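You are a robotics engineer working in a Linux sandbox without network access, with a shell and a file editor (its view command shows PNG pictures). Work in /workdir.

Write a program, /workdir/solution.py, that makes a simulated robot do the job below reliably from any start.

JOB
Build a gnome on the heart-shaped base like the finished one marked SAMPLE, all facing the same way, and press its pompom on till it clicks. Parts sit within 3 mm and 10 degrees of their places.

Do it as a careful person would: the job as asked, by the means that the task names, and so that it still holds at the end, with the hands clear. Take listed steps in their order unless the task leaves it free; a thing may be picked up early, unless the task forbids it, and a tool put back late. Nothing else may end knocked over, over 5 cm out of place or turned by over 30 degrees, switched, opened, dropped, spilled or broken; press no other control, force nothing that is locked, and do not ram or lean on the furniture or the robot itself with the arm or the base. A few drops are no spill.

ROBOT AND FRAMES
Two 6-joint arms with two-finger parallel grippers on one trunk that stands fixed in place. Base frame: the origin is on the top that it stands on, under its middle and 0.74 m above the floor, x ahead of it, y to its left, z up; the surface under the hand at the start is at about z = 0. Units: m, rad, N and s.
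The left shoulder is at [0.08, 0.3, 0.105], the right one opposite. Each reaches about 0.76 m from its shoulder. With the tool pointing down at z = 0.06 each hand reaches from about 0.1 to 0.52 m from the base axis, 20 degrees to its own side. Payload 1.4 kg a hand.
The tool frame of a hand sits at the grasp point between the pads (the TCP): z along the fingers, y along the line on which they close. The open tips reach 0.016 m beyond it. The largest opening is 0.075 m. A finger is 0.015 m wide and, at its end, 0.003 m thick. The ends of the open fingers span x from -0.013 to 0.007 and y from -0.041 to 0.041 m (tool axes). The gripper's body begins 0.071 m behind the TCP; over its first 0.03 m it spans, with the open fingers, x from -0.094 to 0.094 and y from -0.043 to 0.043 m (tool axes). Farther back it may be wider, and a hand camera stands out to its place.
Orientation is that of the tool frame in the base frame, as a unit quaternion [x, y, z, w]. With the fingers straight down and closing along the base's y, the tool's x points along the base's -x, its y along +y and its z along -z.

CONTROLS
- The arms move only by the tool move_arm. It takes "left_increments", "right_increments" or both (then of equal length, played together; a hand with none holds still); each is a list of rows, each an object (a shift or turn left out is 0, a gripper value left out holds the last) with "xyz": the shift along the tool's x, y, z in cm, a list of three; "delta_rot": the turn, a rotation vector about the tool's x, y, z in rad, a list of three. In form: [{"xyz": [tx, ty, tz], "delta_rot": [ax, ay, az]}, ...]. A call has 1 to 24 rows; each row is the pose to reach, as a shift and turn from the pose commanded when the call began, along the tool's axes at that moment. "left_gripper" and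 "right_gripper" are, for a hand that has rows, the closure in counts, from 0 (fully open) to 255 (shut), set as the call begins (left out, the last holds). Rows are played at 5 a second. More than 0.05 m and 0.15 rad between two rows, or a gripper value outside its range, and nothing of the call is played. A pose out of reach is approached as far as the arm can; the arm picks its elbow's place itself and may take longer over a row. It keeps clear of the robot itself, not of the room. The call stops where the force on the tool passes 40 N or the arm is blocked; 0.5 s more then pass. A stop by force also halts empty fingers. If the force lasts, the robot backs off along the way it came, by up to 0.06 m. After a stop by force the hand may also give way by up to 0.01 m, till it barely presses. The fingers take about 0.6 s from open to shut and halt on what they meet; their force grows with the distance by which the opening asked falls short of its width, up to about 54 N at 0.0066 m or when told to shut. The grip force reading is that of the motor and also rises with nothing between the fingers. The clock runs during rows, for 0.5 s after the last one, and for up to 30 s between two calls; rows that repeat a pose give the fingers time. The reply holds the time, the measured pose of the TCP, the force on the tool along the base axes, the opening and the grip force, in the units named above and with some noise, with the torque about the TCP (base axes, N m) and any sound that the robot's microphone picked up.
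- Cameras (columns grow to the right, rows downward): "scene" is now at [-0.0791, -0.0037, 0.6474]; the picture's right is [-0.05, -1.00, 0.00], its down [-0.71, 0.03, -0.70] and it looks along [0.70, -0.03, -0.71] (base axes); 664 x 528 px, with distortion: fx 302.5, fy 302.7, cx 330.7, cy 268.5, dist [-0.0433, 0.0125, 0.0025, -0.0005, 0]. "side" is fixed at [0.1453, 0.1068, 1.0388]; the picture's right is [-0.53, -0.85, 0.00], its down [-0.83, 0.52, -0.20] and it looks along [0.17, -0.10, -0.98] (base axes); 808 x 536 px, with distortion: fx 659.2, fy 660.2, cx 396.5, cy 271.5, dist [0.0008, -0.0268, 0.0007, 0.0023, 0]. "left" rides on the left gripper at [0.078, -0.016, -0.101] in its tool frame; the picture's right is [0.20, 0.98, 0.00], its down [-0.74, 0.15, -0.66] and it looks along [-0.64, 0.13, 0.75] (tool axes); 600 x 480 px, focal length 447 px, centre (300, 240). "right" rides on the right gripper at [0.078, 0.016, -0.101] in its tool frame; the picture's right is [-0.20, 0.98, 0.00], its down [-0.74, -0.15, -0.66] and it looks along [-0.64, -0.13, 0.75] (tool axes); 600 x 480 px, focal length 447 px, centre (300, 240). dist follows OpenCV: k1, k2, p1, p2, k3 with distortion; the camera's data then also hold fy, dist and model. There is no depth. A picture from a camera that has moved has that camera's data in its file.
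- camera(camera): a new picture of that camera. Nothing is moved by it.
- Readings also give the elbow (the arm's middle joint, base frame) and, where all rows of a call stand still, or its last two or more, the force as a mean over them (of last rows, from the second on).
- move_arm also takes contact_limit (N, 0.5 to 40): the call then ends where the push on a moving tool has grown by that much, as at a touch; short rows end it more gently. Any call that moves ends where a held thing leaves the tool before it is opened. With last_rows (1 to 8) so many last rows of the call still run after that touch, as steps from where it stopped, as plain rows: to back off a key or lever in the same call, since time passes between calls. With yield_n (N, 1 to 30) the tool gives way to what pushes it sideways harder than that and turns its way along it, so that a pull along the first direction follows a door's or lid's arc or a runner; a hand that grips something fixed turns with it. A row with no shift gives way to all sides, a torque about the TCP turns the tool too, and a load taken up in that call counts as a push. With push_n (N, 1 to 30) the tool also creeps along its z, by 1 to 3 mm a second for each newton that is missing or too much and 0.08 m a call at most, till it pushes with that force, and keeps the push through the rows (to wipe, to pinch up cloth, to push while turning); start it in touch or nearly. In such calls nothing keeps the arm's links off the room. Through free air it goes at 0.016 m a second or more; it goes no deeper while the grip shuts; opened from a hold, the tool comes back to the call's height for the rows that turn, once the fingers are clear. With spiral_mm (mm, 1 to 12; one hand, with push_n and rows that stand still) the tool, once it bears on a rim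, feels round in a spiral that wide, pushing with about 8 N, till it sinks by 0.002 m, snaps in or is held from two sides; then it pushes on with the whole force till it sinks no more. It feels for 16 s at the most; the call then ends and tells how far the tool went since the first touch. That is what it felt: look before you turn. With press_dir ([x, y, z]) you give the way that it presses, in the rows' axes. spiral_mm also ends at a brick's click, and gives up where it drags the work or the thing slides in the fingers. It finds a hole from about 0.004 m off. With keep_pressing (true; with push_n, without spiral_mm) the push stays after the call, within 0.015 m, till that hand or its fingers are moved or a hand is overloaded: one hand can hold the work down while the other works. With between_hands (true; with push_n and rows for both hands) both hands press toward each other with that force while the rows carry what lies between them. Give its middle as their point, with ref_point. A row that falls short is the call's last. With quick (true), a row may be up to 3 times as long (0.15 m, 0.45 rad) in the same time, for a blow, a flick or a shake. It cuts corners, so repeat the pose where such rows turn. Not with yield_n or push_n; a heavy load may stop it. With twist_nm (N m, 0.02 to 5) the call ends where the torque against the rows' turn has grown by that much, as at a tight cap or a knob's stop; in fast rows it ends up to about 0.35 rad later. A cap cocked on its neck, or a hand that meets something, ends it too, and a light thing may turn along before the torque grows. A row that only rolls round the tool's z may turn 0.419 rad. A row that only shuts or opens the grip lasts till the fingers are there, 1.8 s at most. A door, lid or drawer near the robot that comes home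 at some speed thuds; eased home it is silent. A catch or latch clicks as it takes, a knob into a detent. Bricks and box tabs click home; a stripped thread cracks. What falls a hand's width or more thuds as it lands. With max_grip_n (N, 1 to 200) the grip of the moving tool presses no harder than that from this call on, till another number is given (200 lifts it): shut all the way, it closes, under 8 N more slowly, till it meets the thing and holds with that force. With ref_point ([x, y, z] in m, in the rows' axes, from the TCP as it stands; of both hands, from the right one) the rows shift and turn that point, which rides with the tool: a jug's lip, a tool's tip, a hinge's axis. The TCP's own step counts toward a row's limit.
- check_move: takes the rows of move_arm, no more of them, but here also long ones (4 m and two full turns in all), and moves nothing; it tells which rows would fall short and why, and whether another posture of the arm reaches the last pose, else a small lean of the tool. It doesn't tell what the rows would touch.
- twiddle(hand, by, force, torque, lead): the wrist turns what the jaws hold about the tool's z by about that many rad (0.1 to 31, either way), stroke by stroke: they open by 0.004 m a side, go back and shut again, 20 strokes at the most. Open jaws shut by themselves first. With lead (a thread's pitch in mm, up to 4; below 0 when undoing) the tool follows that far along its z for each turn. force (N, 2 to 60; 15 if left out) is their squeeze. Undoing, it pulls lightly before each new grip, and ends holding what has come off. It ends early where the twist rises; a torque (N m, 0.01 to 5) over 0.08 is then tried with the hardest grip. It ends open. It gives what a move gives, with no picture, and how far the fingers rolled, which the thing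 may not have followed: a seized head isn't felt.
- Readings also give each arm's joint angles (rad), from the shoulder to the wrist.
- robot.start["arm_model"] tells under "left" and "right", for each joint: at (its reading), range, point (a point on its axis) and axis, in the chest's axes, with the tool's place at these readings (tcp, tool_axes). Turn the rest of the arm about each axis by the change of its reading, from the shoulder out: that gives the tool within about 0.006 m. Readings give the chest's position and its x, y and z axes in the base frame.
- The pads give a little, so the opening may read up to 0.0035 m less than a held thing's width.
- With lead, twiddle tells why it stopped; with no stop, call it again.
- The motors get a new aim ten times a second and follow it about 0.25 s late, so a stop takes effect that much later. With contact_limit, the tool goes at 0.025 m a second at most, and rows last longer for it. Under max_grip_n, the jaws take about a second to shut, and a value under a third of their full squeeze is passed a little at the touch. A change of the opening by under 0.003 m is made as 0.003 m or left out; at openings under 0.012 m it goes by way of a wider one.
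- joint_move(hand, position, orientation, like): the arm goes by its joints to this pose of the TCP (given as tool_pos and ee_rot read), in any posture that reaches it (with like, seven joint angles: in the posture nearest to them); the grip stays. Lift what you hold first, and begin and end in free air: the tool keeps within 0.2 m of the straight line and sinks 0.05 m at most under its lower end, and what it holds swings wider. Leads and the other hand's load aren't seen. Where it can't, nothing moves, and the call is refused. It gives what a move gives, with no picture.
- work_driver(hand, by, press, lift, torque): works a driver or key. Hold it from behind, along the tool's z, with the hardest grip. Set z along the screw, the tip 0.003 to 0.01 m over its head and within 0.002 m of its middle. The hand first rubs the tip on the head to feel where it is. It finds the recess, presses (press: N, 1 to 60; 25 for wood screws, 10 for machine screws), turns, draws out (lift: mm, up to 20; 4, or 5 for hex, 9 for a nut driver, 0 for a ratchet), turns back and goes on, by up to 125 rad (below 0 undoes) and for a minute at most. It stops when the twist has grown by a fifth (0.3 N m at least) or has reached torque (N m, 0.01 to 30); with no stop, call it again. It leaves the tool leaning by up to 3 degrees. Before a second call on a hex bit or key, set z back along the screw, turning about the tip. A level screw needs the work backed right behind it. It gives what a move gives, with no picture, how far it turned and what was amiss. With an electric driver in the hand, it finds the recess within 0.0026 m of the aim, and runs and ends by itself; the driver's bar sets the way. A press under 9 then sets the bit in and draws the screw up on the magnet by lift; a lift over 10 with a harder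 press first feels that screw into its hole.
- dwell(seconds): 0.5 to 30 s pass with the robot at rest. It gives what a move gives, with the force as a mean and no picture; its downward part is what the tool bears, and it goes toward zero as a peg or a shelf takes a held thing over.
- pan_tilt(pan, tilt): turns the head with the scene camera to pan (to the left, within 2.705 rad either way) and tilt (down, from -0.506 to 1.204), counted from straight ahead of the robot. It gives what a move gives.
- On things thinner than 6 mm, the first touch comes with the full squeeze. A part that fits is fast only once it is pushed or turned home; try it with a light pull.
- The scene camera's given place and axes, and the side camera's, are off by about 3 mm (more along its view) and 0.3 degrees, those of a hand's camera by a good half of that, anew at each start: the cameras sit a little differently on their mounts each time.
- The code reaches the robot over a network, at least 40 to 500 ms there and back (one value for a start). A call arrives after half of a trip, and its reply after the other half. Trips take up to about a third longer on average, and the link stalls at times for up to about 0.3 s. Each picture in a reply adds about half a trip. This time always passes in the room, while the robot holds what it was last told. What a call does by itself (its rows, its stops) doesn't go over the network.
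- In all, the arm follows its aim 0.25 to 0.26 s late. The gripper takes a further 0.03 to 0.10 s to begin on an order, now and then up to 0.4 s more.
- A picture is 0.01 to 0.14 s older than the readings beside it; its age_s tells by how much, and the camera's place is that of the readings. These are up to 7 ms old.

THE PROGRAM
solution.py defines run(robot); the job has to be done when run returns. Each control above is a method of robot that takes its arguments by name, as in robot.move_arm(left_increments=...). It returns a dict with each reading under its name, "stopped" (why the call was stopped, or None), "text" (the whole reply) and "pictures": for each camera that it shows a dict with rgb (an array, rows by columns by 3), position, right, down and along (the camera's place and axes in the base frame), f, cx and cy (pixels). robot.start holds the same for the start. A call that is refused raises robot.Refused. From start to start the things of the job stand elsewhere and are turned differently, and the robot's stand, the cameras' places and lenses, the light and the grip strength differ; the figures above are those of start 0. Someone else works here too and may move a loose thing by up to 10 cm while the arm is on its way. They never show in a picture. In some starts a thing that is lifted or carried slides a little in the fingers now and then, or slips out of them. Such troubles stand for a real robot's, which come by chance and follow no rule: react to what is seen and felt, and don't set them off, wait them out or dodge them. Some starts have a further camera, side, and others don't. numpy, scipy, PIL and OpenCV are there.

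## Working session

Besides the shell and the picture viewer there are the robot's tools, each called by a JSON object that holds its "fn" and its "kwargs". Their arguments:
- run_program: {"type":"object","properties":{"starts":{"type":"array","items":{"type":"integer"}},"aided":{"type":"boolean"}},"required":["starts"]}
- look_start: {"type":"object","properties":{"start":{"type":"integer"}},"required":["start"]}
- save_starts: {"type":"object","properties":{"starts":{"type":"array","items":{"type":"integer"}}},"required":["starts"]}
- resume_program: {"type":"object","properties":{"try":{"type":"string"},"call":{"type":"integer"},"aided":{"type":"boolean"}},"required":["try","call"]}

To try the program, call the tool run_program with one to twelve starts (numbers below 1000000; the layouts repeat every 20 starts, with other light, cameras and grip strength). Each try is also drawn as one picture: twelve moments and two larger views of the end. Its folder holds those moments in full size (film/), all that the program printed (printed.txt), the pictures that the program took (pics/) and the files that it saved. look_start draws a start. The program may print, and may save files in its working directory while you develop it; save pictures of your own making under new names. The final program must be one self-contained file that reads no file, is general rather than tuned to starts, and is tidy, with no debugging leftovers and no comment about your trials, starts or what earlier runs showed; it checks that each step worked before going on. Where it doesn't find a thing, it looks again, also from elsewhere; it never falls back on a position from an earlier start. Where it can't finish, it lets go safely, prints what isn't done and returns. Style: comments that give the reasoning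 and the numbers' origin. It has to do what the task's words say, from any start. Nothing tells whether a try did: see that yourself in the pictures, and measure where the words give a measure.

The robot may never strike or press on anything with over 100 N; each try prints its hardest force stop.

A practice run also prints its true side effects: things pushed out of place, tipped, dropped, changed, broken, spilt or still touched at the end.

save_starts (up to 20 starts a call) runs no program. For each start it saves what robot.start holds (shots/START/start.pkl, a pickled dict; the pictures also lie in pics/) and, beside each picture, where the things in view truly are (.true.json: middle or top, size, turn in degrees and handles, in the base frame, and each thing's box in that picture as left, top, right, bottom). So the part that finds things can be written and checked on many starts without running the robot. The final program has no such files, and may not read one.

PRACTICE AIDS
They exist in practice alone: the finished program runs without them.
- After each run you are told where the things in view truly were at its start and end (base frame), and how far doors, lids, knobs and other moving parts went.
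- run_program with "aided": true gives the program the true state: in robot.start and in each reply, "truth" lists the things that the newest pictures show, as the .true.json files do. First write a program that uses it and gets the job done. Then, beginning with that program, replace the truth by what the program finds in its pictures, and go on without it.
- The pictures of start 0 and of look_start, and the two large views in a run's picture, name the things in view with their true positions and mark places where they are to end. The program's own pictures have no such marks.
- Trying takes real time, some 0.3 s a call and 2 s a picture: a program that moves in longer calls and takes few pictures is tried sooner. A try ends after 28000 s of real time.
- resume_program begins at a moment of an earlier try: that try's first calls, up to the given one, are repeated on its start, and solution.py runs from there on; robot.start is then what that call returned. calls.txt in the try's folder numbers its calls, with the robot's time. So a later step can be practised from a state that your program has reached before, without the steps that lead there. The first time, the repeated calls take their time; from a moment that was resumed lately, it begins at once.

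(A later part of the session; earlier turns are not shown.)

View /tmp/s3.png

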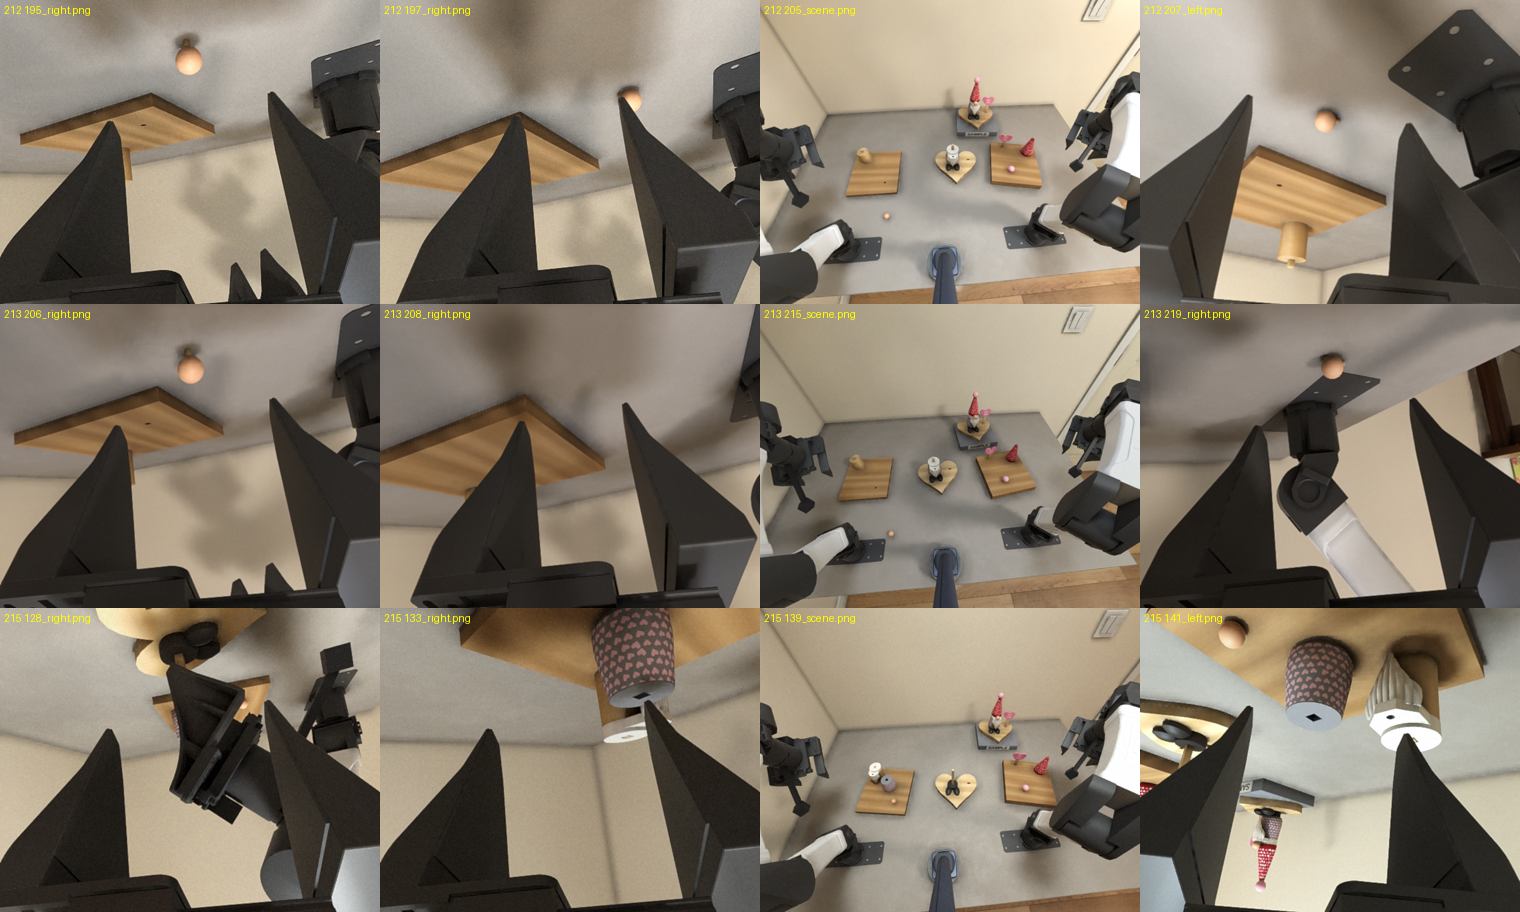

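```bash
cd /workdir && grep -n -i 'stake\|slot' solution.py | cut -c1-170; ls; ls dev | tr '\n' ' '; ls *.md notes* 2>/dev/null
```

```text
8:The base is first turned by its post to face as the sample does. Then come shoes, body, beard, nose, stake,
352:SLOT = (52, 32)
381:def stake_half(side):
386:    "base": plate(0) + [Mark(level(rectangle(12.6, 4.85, SLOT), 20)),
392:        prism(rectangle(55, 6, SLOT), 50, 137, drawn=False)],
404:    "stake": [stake_half(1), stake_half(-1), prism(rectangle(12.1, 4), 0, 66)],
412:# Some parts have the same outline after a spin. Only a hole, a peg or the O's of the stake's lettering tell.
413:PLAIN = {name: MODELS[name][:count] for name, count in dict(body=1, nose=1, stake=3, hat=2, pompom=1).items()}
415:TELLS["stake"] = [Mark([(x, -2.1, z) for x, z in circle(4.4, (4.25, height), 16)], (0, -1, 0), 0.3)
417:SPINS = {"stake": [pose(), standing(0, 0, 0, np.pi)],
425:         "stake": ("hat board", (-45, 75, 3)), "hat": ("hat board", (55, 55, 28)),
431:        "nose": ("beard", (*NOSE_HOLE, 1.3)), "stake": ("base", (*SLOT, 7)), "hat": ("base", (*POST, 103)),
433:UNTHREADED = {"nose", "stake"}
706:        self.P, self.slot, self.terms, self.parent, self.local = np.zeros((0, 0)), {}, {}, {}, {}
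726:        if name not in self.slot:
727:            self.slot[name] = slice(len(self.P), len(self.P) + len(sigma))
729:        own = self.slot[name]
759:        self.P[self.slot[name], self.slot[name]] += np.diag(sigma ** 2)
763:        self.P[self.slot[name], :] *= kept
764:        self.P[:, self.slot[name]] *= kept
843:            J[:, self.slot[name]] = jacobian(name, self.q[name]) @ self.joint_rates(name, self.q[name])
844:            J[:, self.slot[name + " foot"]] = self.foot_rates(name, self.q[name])
845:            J[:, self.slot[name + " wobble"]] = np.eye(6)
849:            J[:, self.slot[name]] += both(R)
867:        change[self.slot[name], self.slot[name]] = np.diag([1, 1, 1, 0, 0, 1.0])
868:        change[self.slot[name], self.slot[name].start + 2] -= np.r_[ray / ray[2], 0, 0, 0]
874:        T, own = self.pose(name), self.slot[name]
883:        change[self.slot[name]] = both(self.pose(parent)[:3, :3].T) @ self.rates_from(name, parent)
914:            self.terms[key] += step[self.slot[key]]
916:            self.local[key] = nudged(self.local[key], step[self.slot[key]])
924:        """All that may hide something. An edge close beside a finger is left out too, lest it be mistaken."""
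940:        H[:, self.slot[key]] = bias
945:            # A bare outline is easily mistaken; together with all that stands on the thing it is not.
958:            extra = sum(H[:, self.slot[key]] * sigma ** 2 @ H[:, self.slot[key]].T for key, sigma in loose.items())
978:        If they then fit badly, the first may have been mistaken, and another is tried as the first.
1005:           "stake": ((0.54, -0.17, -0.07), (0.15, 0.08, 0.3)), "hat": ((0.75, -0.05, -0.44), (0.25, 0.12, 0.35)),
1031:    ("stake", (0, 0, 85), 13), ("hat", (0, 0, 28), 15), ("pompom", (0, 0, 11.5), 7))}
1269:        period = 2 * np.pi if name == "stake" else np.pi / 2
1673:    "stake": Handling(13 * MM, (0.45 * MM, 0.5 * MM), grips(54.2, 89, (0,), (12, 20, 5, 28, 36, 44))),
1960:    "stake": [(12.1, (0, 0, 45), (1, 0, 0)), (54.2, (0, 0, 89), (1, 0, 0)), (4, (0, 0, 40), (0, 1, 0)),
2083:        graze = 0.002 if name in ("nose", "stake") else 0
bak
dev
pics
runs
shots
solution.py
src
start0
v
a1.py a2.py a3.py a4.py a5.py a6.py a7.py bd.pkl bd2.pkl c1.py c2.py c3.py c4.py c5.py c6.py c7.py cal.pkl cams.pkl crop.py dr.py e1.py e10.py e11.py e2.py e3.py e4.py e5.py e6.py e7.py e8.py e9.py ev.sh final.py first.py ho0.pkl ho1.pkl ho2.pkl hook.py kin0.py lag.pkl lagdata.py lg.sh lib0.py lies.pkl m1.py m2.py mk.py mont.py mv.py mvs.py off.py ov.py p.py par_left.pkl par_right.pkl r1.py reach.py recall.py refit.py rp.py s_a.py s_big.py s_drop.py s_on.py s_probe.py shape.py shape2.py sheet.py slides.py sm.py t1.py t10.py t11.py t12.py t13.py t14.py t15.py t16.py t17.py t18.py t19.py t2.py t20.py t21.py t22.py t23.py t24.py t25.py t26.py t27.py t28.py t29.py t3.py t30.py t31.py t32.py t33.py t34.py t35.py t36.py t37.py t38.py t4.py t40.py t41.py t42.py t43.py t44.py t45.py t46.py t47.py t48.py t5.py t50.py t51.py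 t52.py t53.py t54.py t55.py t56.py t57.py t58.py t59.py t6.py t60.py t61.py t62.py t63.py t64.py t65.py t7.py t8.py t9.py tab.py vis0.py walls.py wide.py NOTES.md
```

```bash
cd /workdir; sed -n 335,440p solution.py
```

```text
def lathe(profile, middle=(0, 0), **options):
    return loft([(circle(radius, middle), z) for radius, z in profile], **options)


def ball(radius, height, lowest=-88 * DEG):
    return lathe([(radius * np.cos(a), height + radius * np.sin(a))
                  for a in np.linspace(lowest, 88 * DEG, 17)], crease=90 * DEG)


# ---------------------------------------------------------------- the kit
# Millimetres, measured on close-ups of the parts. A model stands on its origin
# and faces its -y. Solids that are not drawn only hide and obstruct.

HEART = np.array([[0, 40.3], [0.5, 42.1], [4.9, 49.4], [12.3, 59.7], [22.9, 69.9], [36.2, 76.8], [50.5, 78.4],
                  [63.9, 74.0], [75.0, 64.7], [82.5, 51.6], [85.0, 36.2], [82.3, 20.4], [75.0, 5.3], [63.9, -9.1],
                  [50.4, -22.7], [36.2, -36.0], [22.9, -48.7], [12.2, -60.3], [4.6, -69.8], [0, -75.7]])
POST, POST_TOP = (-14, 20), 128.3
SLOT = (52, 32)
NOSE_HOLE = (0, -33.5)
BALL_HEIGHT = {"nose": 16.0, "pompom": 11.5}
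STRANDS = [(mirrored(half), z) for half, z in (([[20.7, -26.5], [16, -37.5], [5.9, -41.8]], 0.5),
                                               ([[22.7, -31.1], [20.3, -35.4], [6.1, -42.8]], -7.6),
                                               ([[10.2, -34.2], [9.9, -38.9], [3.9, -39.5]], -24),
                                               ([[0.3, -36.1], [0.3, -38.1]], -46.5))]


def plate(bottom):
    return [Mark(level(mirrored(HEART), bottom + 20))] + [
        prism(HEART * [side, 1], bottom, bottom + 20, drawn=False) for side in (1, -1)]


def slab(width, depth, height):
    return [Mark(level(rectangle(width, depth), height)), prism(rectangle(width, depth), 0, height, drawn=False)]


def square_hole(height):
    """The mouths of a part's hole for the post, underneath and on top."""
    return [Mark(level(rectangle(9.65, 9.65), 0), -UP, 0.3), Mark(level(rectangle(9.65, 9.65), height))]


def toe(side):
    sole = circle(1, corners=24) * [12.5, 19.45] @ rot_z(side * 10 * DEG)[:2, :2].T
    return loft([(sole * size + [side * 15.5, -27], z) for size, z in
                 [(0.8, 0), (1, 3), (0.965, 9), (0.555, 14.1), (0.05, 15.9)]], crease=90 * DEG)


def stake_half(side):
    return Solid([[side * x * 0.32, y, 77.3 + z * 0.315] for x, z in HEART for y in (-2.1, 2.1)], crease=50 * DEG)


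MODELS = {
    "base": plate(0) + [Mark(level(rectangle(12.6, 4.85, SLOT), 20)),
                        loft([(rectangle(side, side, POST), z) for side, z in
                              [(8.95, 20), (8.95, POST_TOP - 1.9), (6.95, POST_TOP)]], crease=40 * DEG)],
    "sample": slab(190, 170, 30) + plate(30) + [
        lathe([(30, 50), (30, 140), (13, 242)], POST, drawn=False),
        prism(rectangle(56, 40, (-14, -10)), 50, 148, drawn=False),
        prism(rectangle(55, 6, SLOT), 50, 137, drawn=False)],
    "beard board": slab(190, 200, 15) + [lathe([(21.9, 15), (21.9, 68.8)], (-45, 60)),
                                         prism(rectangle(9, 9, (-45, 60)), 69, 80, drawn=False)],
    "hat board": slab(190, 200, 28),
    "shoes": [lathe([(20, 0), (21, 2.5), (21, 13), (20.1, 16)], crease=50 * DEG), *square_hole(16), toe(1), toe(-1)],
    "body": [lathe([(25.3, 0), (27.5, 5), (27.9, 11), (27.4, 20), (25.7, 32), (22.2, 55)], crease=50 * DEG),
             *square_hole(55)],
    "beard": [lathe([(22.55, 0), (22.55, 12)]), *square_hole(12),
              prism(mirrored([[20.1, -5], [19.1, -29.6], [8, -42.1]]), 0.05, 8.35),
              Mark(level(circle(3.0, NOSE_HOLE, 16), 8.35)),
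              loft(STRANDS[:3], crease=np.pi), loft(STRANDS[2:], crease=np.pi)],
    "nose": [ball(9.5, BALL_HEIGHT["nose"]), lathe([(2, 0), (2.45, 0.8), (2.45, 8)], crease=50 * DEG)],
    "stake": [stake_half(1), stake_half(-1), prism(rectangle(12.1, 4), 0, 66)],
    "hat": [lathe([(22.8, 0), (23.5, 3), (23.2, 7), (22.2, 13), (6.15, 84.1)], crease=40 * DEG),
            lathe([(2.8, 84.1), (2.8, 92.9), (1.8, 93.9)], crease=90 * DEG), square_hole(0)[0]],
    "pompom": [ball(12.46, BALL_HEIGHT["pompom"], -67 * DEG), Mark(level(circle(3.0, corners=16), 0), -UP, 0.4)],
    # Stands in for a fallen part until it is known how that lies.
    "stray": [lathe([(45, 0), (45, 95)])],
}

# Some parts have the same outline after a spin. Only a hole, a peg or the O's of the stake's lettering tell.
PLAIN = {name: MODELS[name][:count] for name, count in dict(body=1, nose=1, stake=3, hat=2, pompom=1).items()}
TELLS = {name: MODELS[name][len(plain):] for name, plain in PLAIN.items()}
TELLS["stake"] = [Mark([(x, -2.1, z) for x, z in circle(4.4, (4.25, height), 16)], (0, -1, 0), 0.3)
                  for height in (73.6, 87.3)]
SPINS = {"stake": [pose(), standing(0, 0, 0, np.pi)],
         **dict.fromkeys(("body", "hat"), [standing(0, 0, 0, a * DEG) for a in range(-42, 46, 3)]),
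         **{name: [pose(pointing(z), height * MM * (UP - z)) for z in directions(900)]
            for name, height in BALL_HEIGHT.items()}}

# Where the kit keeps each part. This is only where to look first.
STOCK = {"shoes": ("beard board", (-45, -35, 15)), "body": ("beard board", (45, 50, 15)),
         "beard": ("beard board", (-45, 60, 69)), "nose": ("beard board", (45, -55, 7.2)),
         "stake": ("hat board", (-45, 75, 3)), "hat": ("hat board", (55, 55, 28)),
         "pompom": ("hat board", (-20, -42, 28))}
FIXTURES = ("beard board", "hat board", "base", "sample")

# Where each part ends, as on the sample.
SEAT = {"shoes": ("base", (*POST, 20)), "body": ("base", (*POST, 36)), "beard": ("base", (*POST, 91)),
        "nose": ("beard", (*NOSE_HOLE, 1.3)), "stake": ("base", (*SLOT, 7)), "hat": ("base", (*POST, 103)),
        "pompom": ("hat", (0, 0, 85))}
UNTHREADED = {"nose", "stake"}


def offset(millimetres):
    return pose(p=np.array(millimetres) * MM)


# ---------------------------------------------------------------- the hands
```

```bash
cd /workdir && sed -n 1640,1960p solution.py
```

```text
        return self.belief.opening[hand]


# ---------------------------------------------------------------- grips
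# A grip is a pose of the tool in the part's frame, with the width between the jaws.

Grip = namedtuple("Grip", "cost pose width")
ALL_ROUND = range(0, 360, 15)
BALL_PAD = (0.5, 0, 11.5)


def grips(width, heights, azimuths, pitches, pad=(0, 0, 9), axis=(0, 0)):
    """Grips to set a part with. The jaws close level on its axis; the fingers come from an azimuth
    (0 is from its front) and lean by a pitch, in degrees. The first azimuth and pitch are the best."""
    found = []
    for (height, azimuth), pitch in product(np.broadcast(heights, azimuths), pitches):
        R = attitude((90 + azimuth) * DEG, pitch * DEG)
        cost = abs(pitch - pitches[0]) / 30 + (abs(azimuth) / 25 if len(azimuths) < 12 else 0)
        found.append(Grip(cost, pose(R, (np.array([*axis, height]) - R @ pad) * MM), width * MM))
    return found


# Height above its seat at which a part meets its post, pin or hole; how far off it may then be along its own
# x and y, by the play and chamfer of the fit; the grips to set it with, which lean so that the post passes the gripper.
Handling = namedtuple("Handling", "entry play grips")
HANDLING = {
    # Coming in aslant, a finger has to pass over a toe, so those grips are higher.
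    "shoes": Handling((POST_TOP - 20) * MM, (1.3 * MM,) * 2,
                      grips(42, (13, 13, 13, 16.5, 16.5, 19.5, 19.5), (0, 10, -10, 20, -20, 30, -30),
                            (50, 43, 36, 28, 20))),
    "body": Handling((POST_TOP - 36) * MM, (1.3 * MM,) * 2, grips(55, 20, ALL_ROUND, (42, 50, 35))),
    "beard": Handling((POST_TOP - 91) * MM, (1.3 * MM,) * 2, grips(45.1, 11.4, (0, 8, -8, 15, -15), (36, 43, 28, 50))),
    "nose": Handling(7.05 * MM, (0.75 * MM,) * 2, grips(19, 16, ALL_ROUND, (30, 38, 22, 46), BALL_PAD)),
    "stake": Handling(13 * MM, (0.45 * MM, 0.5 * MM), grips(54.2, 89, (0,), (12, 20, 5, 28, 36, 44))),
    "hat": Handling((POST_TOP - 103) * MM, (1.3 * MM,) * 2, grips(44.5, 13, ALL_ROUND, (46, 53, 40))),
    "pompom": Handling(8.9 * MM, (0.75 * MM,) * 2, grips(24.9, 11.5, ALL_ROUND, (42, 50, 34, 58), BALL_PAD)),
}
POST_GRIPS = grips(9, 118, (0, 90, 180, 270) * 3, (36, 28, 44, 52), axis=POST)[:16]

# A step of handling. `away` is the way from the grip to where the hand comes from, along the part's axes.
# `turn` is that of the part on its seat, or of the base; `meeting` the posture of a hand that hands over.
Plan = namedtuple("Plan", "cost hand grip opening away turn meeting", defaults=(UP, None, None))

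# A part is carried, and an empty hand comes in, this far above where it would touch.
HEADROOM = 0.02
LIFT = 0.04


def opening_for(width, spare=0.03):
    return min(FULL_OPENING, width + spare)


def tool_for(belief, name, plan, back=0.0):
    """The tool's pose for a plan's grip, or so far back on the way to it."""
    T = belief.pose(name)
    return shifted(T @ plan.grip.pose, T[:3, :3] @ plan.away * back)


def seat_of(belief, name, turn=0.0):
    parent, spot = SEAT[name]
    return belief.pose(parent) @ offset(spot) @ standing(0, 0, 0, turn)


def column(belief, hand, T, heights):
    """Postures for a pose of the tool raised by each of the heights, or None if one is out of reach."""
    postures = [belief.joints_for(hand, shifted(T, height * UP), 0.05) for height in heights]
    return None if any(q is None for q in postures) else postures


def headroom(belief, hand):
    """How far a tool can go straight up toward a height of 0.24 m, within its reach and clear of the robot."""
    room, T = Room(belief, hand, touching=belief.things()), belief.pose(hand)
    needed, height = min(0.01, room.clearance([belief.q[hand]])[0] - 0.002), 0
    for higher in np.arange(0.01, 0.24 - T[2, 3], 0.01):
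        postures = column(belief, hand, T, [higher])
        if postures and room.clearance(postures)[0] < needed:
            break
        height = higher if postures else height
    return height


def strain(postures, clearance):
    """Cost of postures that come near a limit of the joints or near anything else."""
    postures = np.array(postures)
    spare = np.minimum(postures - JOINT_MIN, JOINT_MAX - postures).min()
    return max(0, 1 - spare / 0.25) + 0.6 * abs(postures[:, 4] - np.pi / 2).max() + max(0, 1 - clearance / 0.008)


def lowest_release(room, T, entry):
    """How far above its seat the hand has to let a part go, for the post not to meet the gripper; or None."""
    for height in np.arange(0, min(0.036, entry / 3), 0.004):
        postures = column(room.belief, room.hand, T, [height])
        if postures and room.clearance(postures)[0] > (0.004 if height else 0.0008):
            return height
    return None


class Setting:
    """The ways in which one hand can set a part in its place."""

    def __init__(self, belief, name, hand):
        alone = belief.supposing({name: seat_of(belief, name)}, {OTHER[hand]: parked(OTHER[hand])})
        self.room, self.name, self.costs = Room(alone, hand, HANDLING[name].grips[0].width + 0.002, [name]), name, {}

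    def cost(self, T):
        room, (entry, play, _) = self.room, HANDLING[self.name]
        # The hand comes from the gnome's front half, so that it doesn't hide the nose's hole behind the post.
        if self.name == "nose" and T[:3, 2] @ seat_of(room.belief, "nose")[:3, 1] < 0.2:
            return np.inf
        postures = column(room.belief, room.hand, T, (entry / 2, entry + HEADROOM))
        drop = lowest_release(room, T, entry) if postures else None
        if drop is None:
            return np.inf
        # A far-stretched arm has the most friction in its joints, and so is the hardest to place finely.
        stretch = (max(0, norm((T[:3, 3] - arm_foot(room.hand))[:2]) - 0.38) / 0.1) ** 2 * MM / min(play)
        return drop / 0.025 + stretch + strain(postures, room.clearance(postures).min())

    def best(self, grip):
        """Cost and turn of the part for a grip."""
        belief, name, ways = self.room.belief, self.name, []
        # Body and hat look alike all round. They keep the front that the kit gave them, unless a fall makes that hard.
        turns = ALL_ROUND if name in BALL_HEIGHT else ALL_ROUND[::6] if name in set(ROUND) & belief.fallen else [0]
        for turn in np.array(turns) * DEG:
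            T = seat_of(belief, name, turn) @ grip.pose
            key = tuple(T.round(5).flat)
            if key not in self.costs:
                self.costs[key] = self.cost(T)
            ways.append((grip.cost + self.costs[key] + (turn != 0 and name not in BALL_HEIGHT), turn))
        return min(ways)


def taking_cost(room, name, grip, away, graze=0.0):
    """Cost of closing a grip on a part where it lies and lifting it. At its aim, the hand may overlap by `graze`."""
    belief, T = room.belief, room.belief.pose(name)
    shifts = [T[:3, :3] @ away * back for back in (0, HEADROOM, LIFT)] + [LIFT * UP]
    postures = [belief.joints_for(room.hand, shifted(T @ grip.pose, shift), 0.05) for shift in shifts]
    clearance = 0 if any(q is None for q in postures) else (room.clearance(postures[:3]) + [graze, 0, 0]).min()
    return strain(postures, clearance) if clearance > 0.0012 else np.inf


def grip_held(belief, name):
    """The grip by which a part is held. Its cost is infinite unless it is near one to set the part with."""
    T, listed = inv(belief.local[name]), HANDLING[name].grips
    miss, cost = min((abs(twist_to(T, grip.pose) / sigmas(8, 14)).max(), grip.cost) for grip in listed)
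    return Grip(cost if miss < 1 else np.inf, T, belief.width(belief.parent[name]))


def ranked(plans):
    return sorted((plan for plan in plans if plan.cost < np.inf), key=lambda plan: plan.cost)


def cheapest(plans):
    return next(iter(ranked(plans)), None)


def plan_for(belief, name):
    """The best hand and grip that take a part from where it is and set it in its place, or None."""
    holder, plans = belief.root(name), []
    for hand in [holder] if holder else SIDE:
        setting, opening = Setting(belief, name, hand), opening_for(HANDLING[name].grips[0].width)
        taking = Room(belief.supposing(postures={OTHER[hand]: parked(OTHER[hand])}), hand, opening)
        for grip in [grip_held(belief, name)] if holder else HANDLING[name].grips:
            cost = 0 if holder else taking_cost(taking, name, grip, UP)
            if cost + grip.cost < np.inf:
                more, turn = setting.best(grip)
                plans.append(Plan(cost + more, hand, grip, opening, UP, turn))
    return cheapest(plans)


def ways_to_end(belief, name):
    """A plan for each hand and grip that could set a part, however it came by it."""
    plans = []
    for hand in SIDE:
        setting = Setting(belief, name, hand)
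        for grip in HANDLING[name].grips:
            cost, turn = setting.best(grip)
            plans.append(Plan(cost, hand, grip, opening_for(grip.width, SNUG), -grip.pose[:3, 2], turn))
    return ranked(plans)


# ---------------------------------------------------------------- turning the base

def sweep_of(start, shift, turn, count):
    """Poses of the base while it is shifted and turned evenly."""
    return [nudged(start, np.r_[shift, 0, 0, 0, turn] * share) for share in np.linspace(0, 1, count)]


def plate_clearance(belief, poses):
    rim = np.vstack([put(T, level(mirrored(HEART), z) * MM) for T in poses for z in (10, 20)])
    return min(piece.distance(put(inv(belief.pose(name)), rim)).min() for name in belief.things()
               if name not in belief.family("base") and belief.root(name) is None
               for piece in MODELS[name] if isinstance(piece, Solid))


def plan_turn(belief, shift, turn):
    """The best hand and grip on the post for shifting and turning the base, or None."""
    plans, opening = [], opening_for(POST_GRIPS[0].width)
    poses = sweep_of(belief.pose("base"), shift, turn, 5)
    for hand in [hand for hand in SIDE if not belief.held(hand)]:
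        alone = belief.supposing(postures={OTHER[hand]: parked(OTHER[hand])})
        for grip in POST_GRIPS:
            columns = [column(belief, hand, T @ grip.pose, (0, 0.03)) for T in poses]
            if all(columns):
                clearance = min(Room(alone.supposing({"base": poses[k]}), hand, opening).clearance(columns[k]).min()
                                for k in (0, 2, 4))
                if clearance > 0.003:
                    plans.append(Plan(grip.cost + strain(sum(columns, []), clearance), hand, grip, opening, UP, turn))
    return cheapest(plans)


def plan_base(belief, turn):
    """A plan and a shift for the whole turn, or else for as much of it as can be made; or two Nones."""
    start = belief.pose("base")
    for share in (1, 0.6, 0.35):
        for shift in np.vstack([[0, 0], circle(0.012, corners=8), circle(0.025, corners=8)]):
            if plate_clearance(belief, sweep_of(start, shift, share * turn, 12)[3:]) > 0.012:
                plan = plan_turn(belief, shift, share * turn)
                if plan:
                    return plan, shift
                break
    return None, None


def best_yaw(belief, name):
    """How the base had best stand for a part. Before the hat covers the post, it is to face as the sample does."""
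    T, final = belief.pose("base"), yaw_of(belief.pose("sample"))
    facing = abs(wrap(yaw_of(T) - final)) < 5 * DEG
    if name == "hat":
        return yaw_of(T) if facing else final
    # A turn now costs 0.8, and so does one that remains to be made. Going from hand to hand costs 4.
    options = [(0.8 * (not facing), yaw_of(T))] + [(0.8, final)] * (not facing)
    options += [(1.6 + abs(more) / 200, final + more * DEG) for more in (-25, 25, -50, 50, -75, 75)]
    best = np.inf, yaw_of(T)
    for cost, yaw in sorted(options):
        if cost < best[0]:
            turned = belief.supposing({"base": standing(*T[:3, 3], yaw)})
            plan = plan_for(turned, name)
            if plan is None and cost + 4 < best[0]:
                plan, cost = cheapest(ways_to_end(turned, name)), cost + 4
            turn = wrap(yaw - yaw_of(T))
            if plan and cost + plan.cost < best[0] and (turn == 0 or plan_base(belief, turn)[0]):
                best = cost + plan.cost, yaw
    return best[1]


def free_spot(belief, hand):
    """A pose of the tool that has the held part, or the fingers, just over the table and far from all else."""
    room, found = Room(belief, hand), []
    for (x, y), pitch in product(grid(0.16, 0.5, -0.3, 0.3, 0.04), (0.2, 0.7)):
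        R = attitude(np.arctan2(y - arm_foot(hand)[1], x - arm_foot(hand)[0]), pitch)
        T = pose(R, (x, y, 0.002 - (room.own[:, :3] @ R[2] - room.own[:, 3]).min()))
        postures = column(belief, hand, T, (0, LIFT))
        if postures and room.clearance(postures[1:])[0] > 0.02:
            found.append((min(solids_gap(model, spheres_at(back @ T, room.own)) for model, back in room.things), T))
    if not found:
        raise Trouble(f"there is no room to lay the {belief.held(hand)} down")
    return max(found, key=lambda spot: spot[0])[1]


# ---------------------------------------------------------------- viewpoints

def aiming(R, focus, distance, dip):
    """A hand camera's pose. The fingers hide its picture's lower part, so the focus goes above the middle."""
    return pose(R, focus - distance * R @ unit([0, -dip, 1]))


def view_merit(belief, lens, hand, q, names, focus, besides):
    """How much of the named things a posture shows; best seen crosswise to cameras at `besides`."""
    belief = belief.supposing(postures={hand: q})
    eye = belief.pose(hand + " camera")
    merit = sum(np.log(3 + len(outline(lens, eye, MODELS[name], belief.pose(name), belief.screens(name), 4)[0]))
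                for name in names)
    ray = unit(focus - eye[:3, 3])
    if besides:
        across = min(norm(np.cross(unit(ray * [1, 1, 0]), unit((focus - spot) * [1, 1, 0]))) for spot in besides)
        merit += 2 * np.log(0.1 + across)
        around = focus + level(circle(0.012, corners=8), 0.003)
        merit -= 4 * hidden(around, eye, belief.screens(names[0])).mean()
    # Looking down by 30 degrees shows both the heights of things and their tops.
    return merit - ((np.arcsin(-ray[2]) - 30 * DEG) / (30 * DEG)) ** 2


def viewpoints(belief, lens, hand, names, focus, besides, others):
    """(merit, posture) for a hand's camera to watch things from. `others` are postures that the other arm will take."""
    rooms = [Room(belief, hand, FULL_OPENING, other_q=q) for q in (belief.q[OTHER[hand]], *others)]
    mount, found = belief.local[hand + " camera"], []
    plane = np.arctan2(*(focus - arm_foot(hand))[1::-1])
    # Where the other arm reaches far across, few views are left; then those in between are tried as well.
    for grid in (product(range(-108, 109, 12), (15, 28, 40, 52), (0.21, 0.25, 0.29, 0.34, 0.39), (0.1, 0.3)),
                 product(range(-102, 103, 6), (22, 34, 46, 58, 66), (0.23, 0.27, 0.32, 0.37), (-0.1, 0.1, 0.3))):
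        for azimuth, pitch, distance, dip in grid if len(found) < 16 else ():
            T = aiming(attitude(plane + azimuth * DEG, pitch * DEG) @ mount[:3, :3], focus, distance, dip) @ inv(mount)
            q = belief.joints_for(hand, T, 0.08)
            # The fingers stay above small things that may stand about unseen.
            if q is not None and T[2, 3] > 0.06 and all(room.clearance([q])[0] > 0.018 for room in rooms):
                found.append((view_merit(belief, lens, hand, q, names, focus, besides), q))
    return found


# ---------------------------------------------------------------- from hand to hand
# A part that has fallen over, or lies awkwardly, is picked up by any pinch that reaches it.
# It is then passed between the hands until one has it by a grip to set it with.

# The jaws open this much wider than the part, and a hand comes in along its fingers from this far.
SNUG = 0.016
RUN_IN = 0.07


def diameters(width, height):
    return [(width, (0, 0, height), (x, y, 0)) for x, y in circle(1, corners=12)[:6]]


# Lines between two opposite faces of each part: width, middle and direction.
PINCH_LINES = {
    "shoes": [(42, (0, 0, 8), (1, 0, 0)), (56.4, (0, -28, 6), (1, 0, 0))]
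    + [(16, (x, y, 8), UP) for x, y in ((0, 13), (12, 6), (-12, 6))],
    "body": diameters(55, 16) + diameters(49, 40) + [(55, (x, y, 27.5), UP) for x, y in circle(13, corners=4)],
    "beard": [(45.1, (0, 0, 6), (1, 0, 0)), (39.2, (0, -20, 4.4), (1, 0, 0))]
    + [(12, (x, y, 6), UP) for x, y in ((0, 14), (13, 5), (-13, 5))],
    "nose": [(19, (0, 0, 16), across) for across in directions(36)[:18]] + diameters(4.9, 3),
    "stake": [(12.1, (0, 0, 45), (1, 0, 0)), (54.2, (0, 0, 89), (1, 0, 0)), (4, (0, 0, 40), (0, 1, 0)),
```

```bash
cd /workdir; ls src; wc -l src/*
```

```text
00_header.py
10_geometry.py
20_kinematics.py
30_solids.py
40_models.py
50_edges.py
55_belief.py
60_search.py
65_fallen.py
70_room.py
75_arms.py
80_plans.py
82_regrip.py
84_lookout.py
85_builder.py
90_run.py
    12 src/00_header.py
   137 src/10_geometry.py
    86 src/20_kinematics.py
   108 src/30_solids.py
   114 src/40_models.py
   219 src/50_edges.py
   321 src/55_belief.py
   164 src/60_search.py
   112 src/65_fallen.py
   140 src/70_room.py
   229 src/75_arms.py
   296 src/80_plans.py
   175 src/82_regrip.py
   243 src/84_lookout.py
   314 src/85_builder.py
    11 src/90_run.py
  2681 total
```

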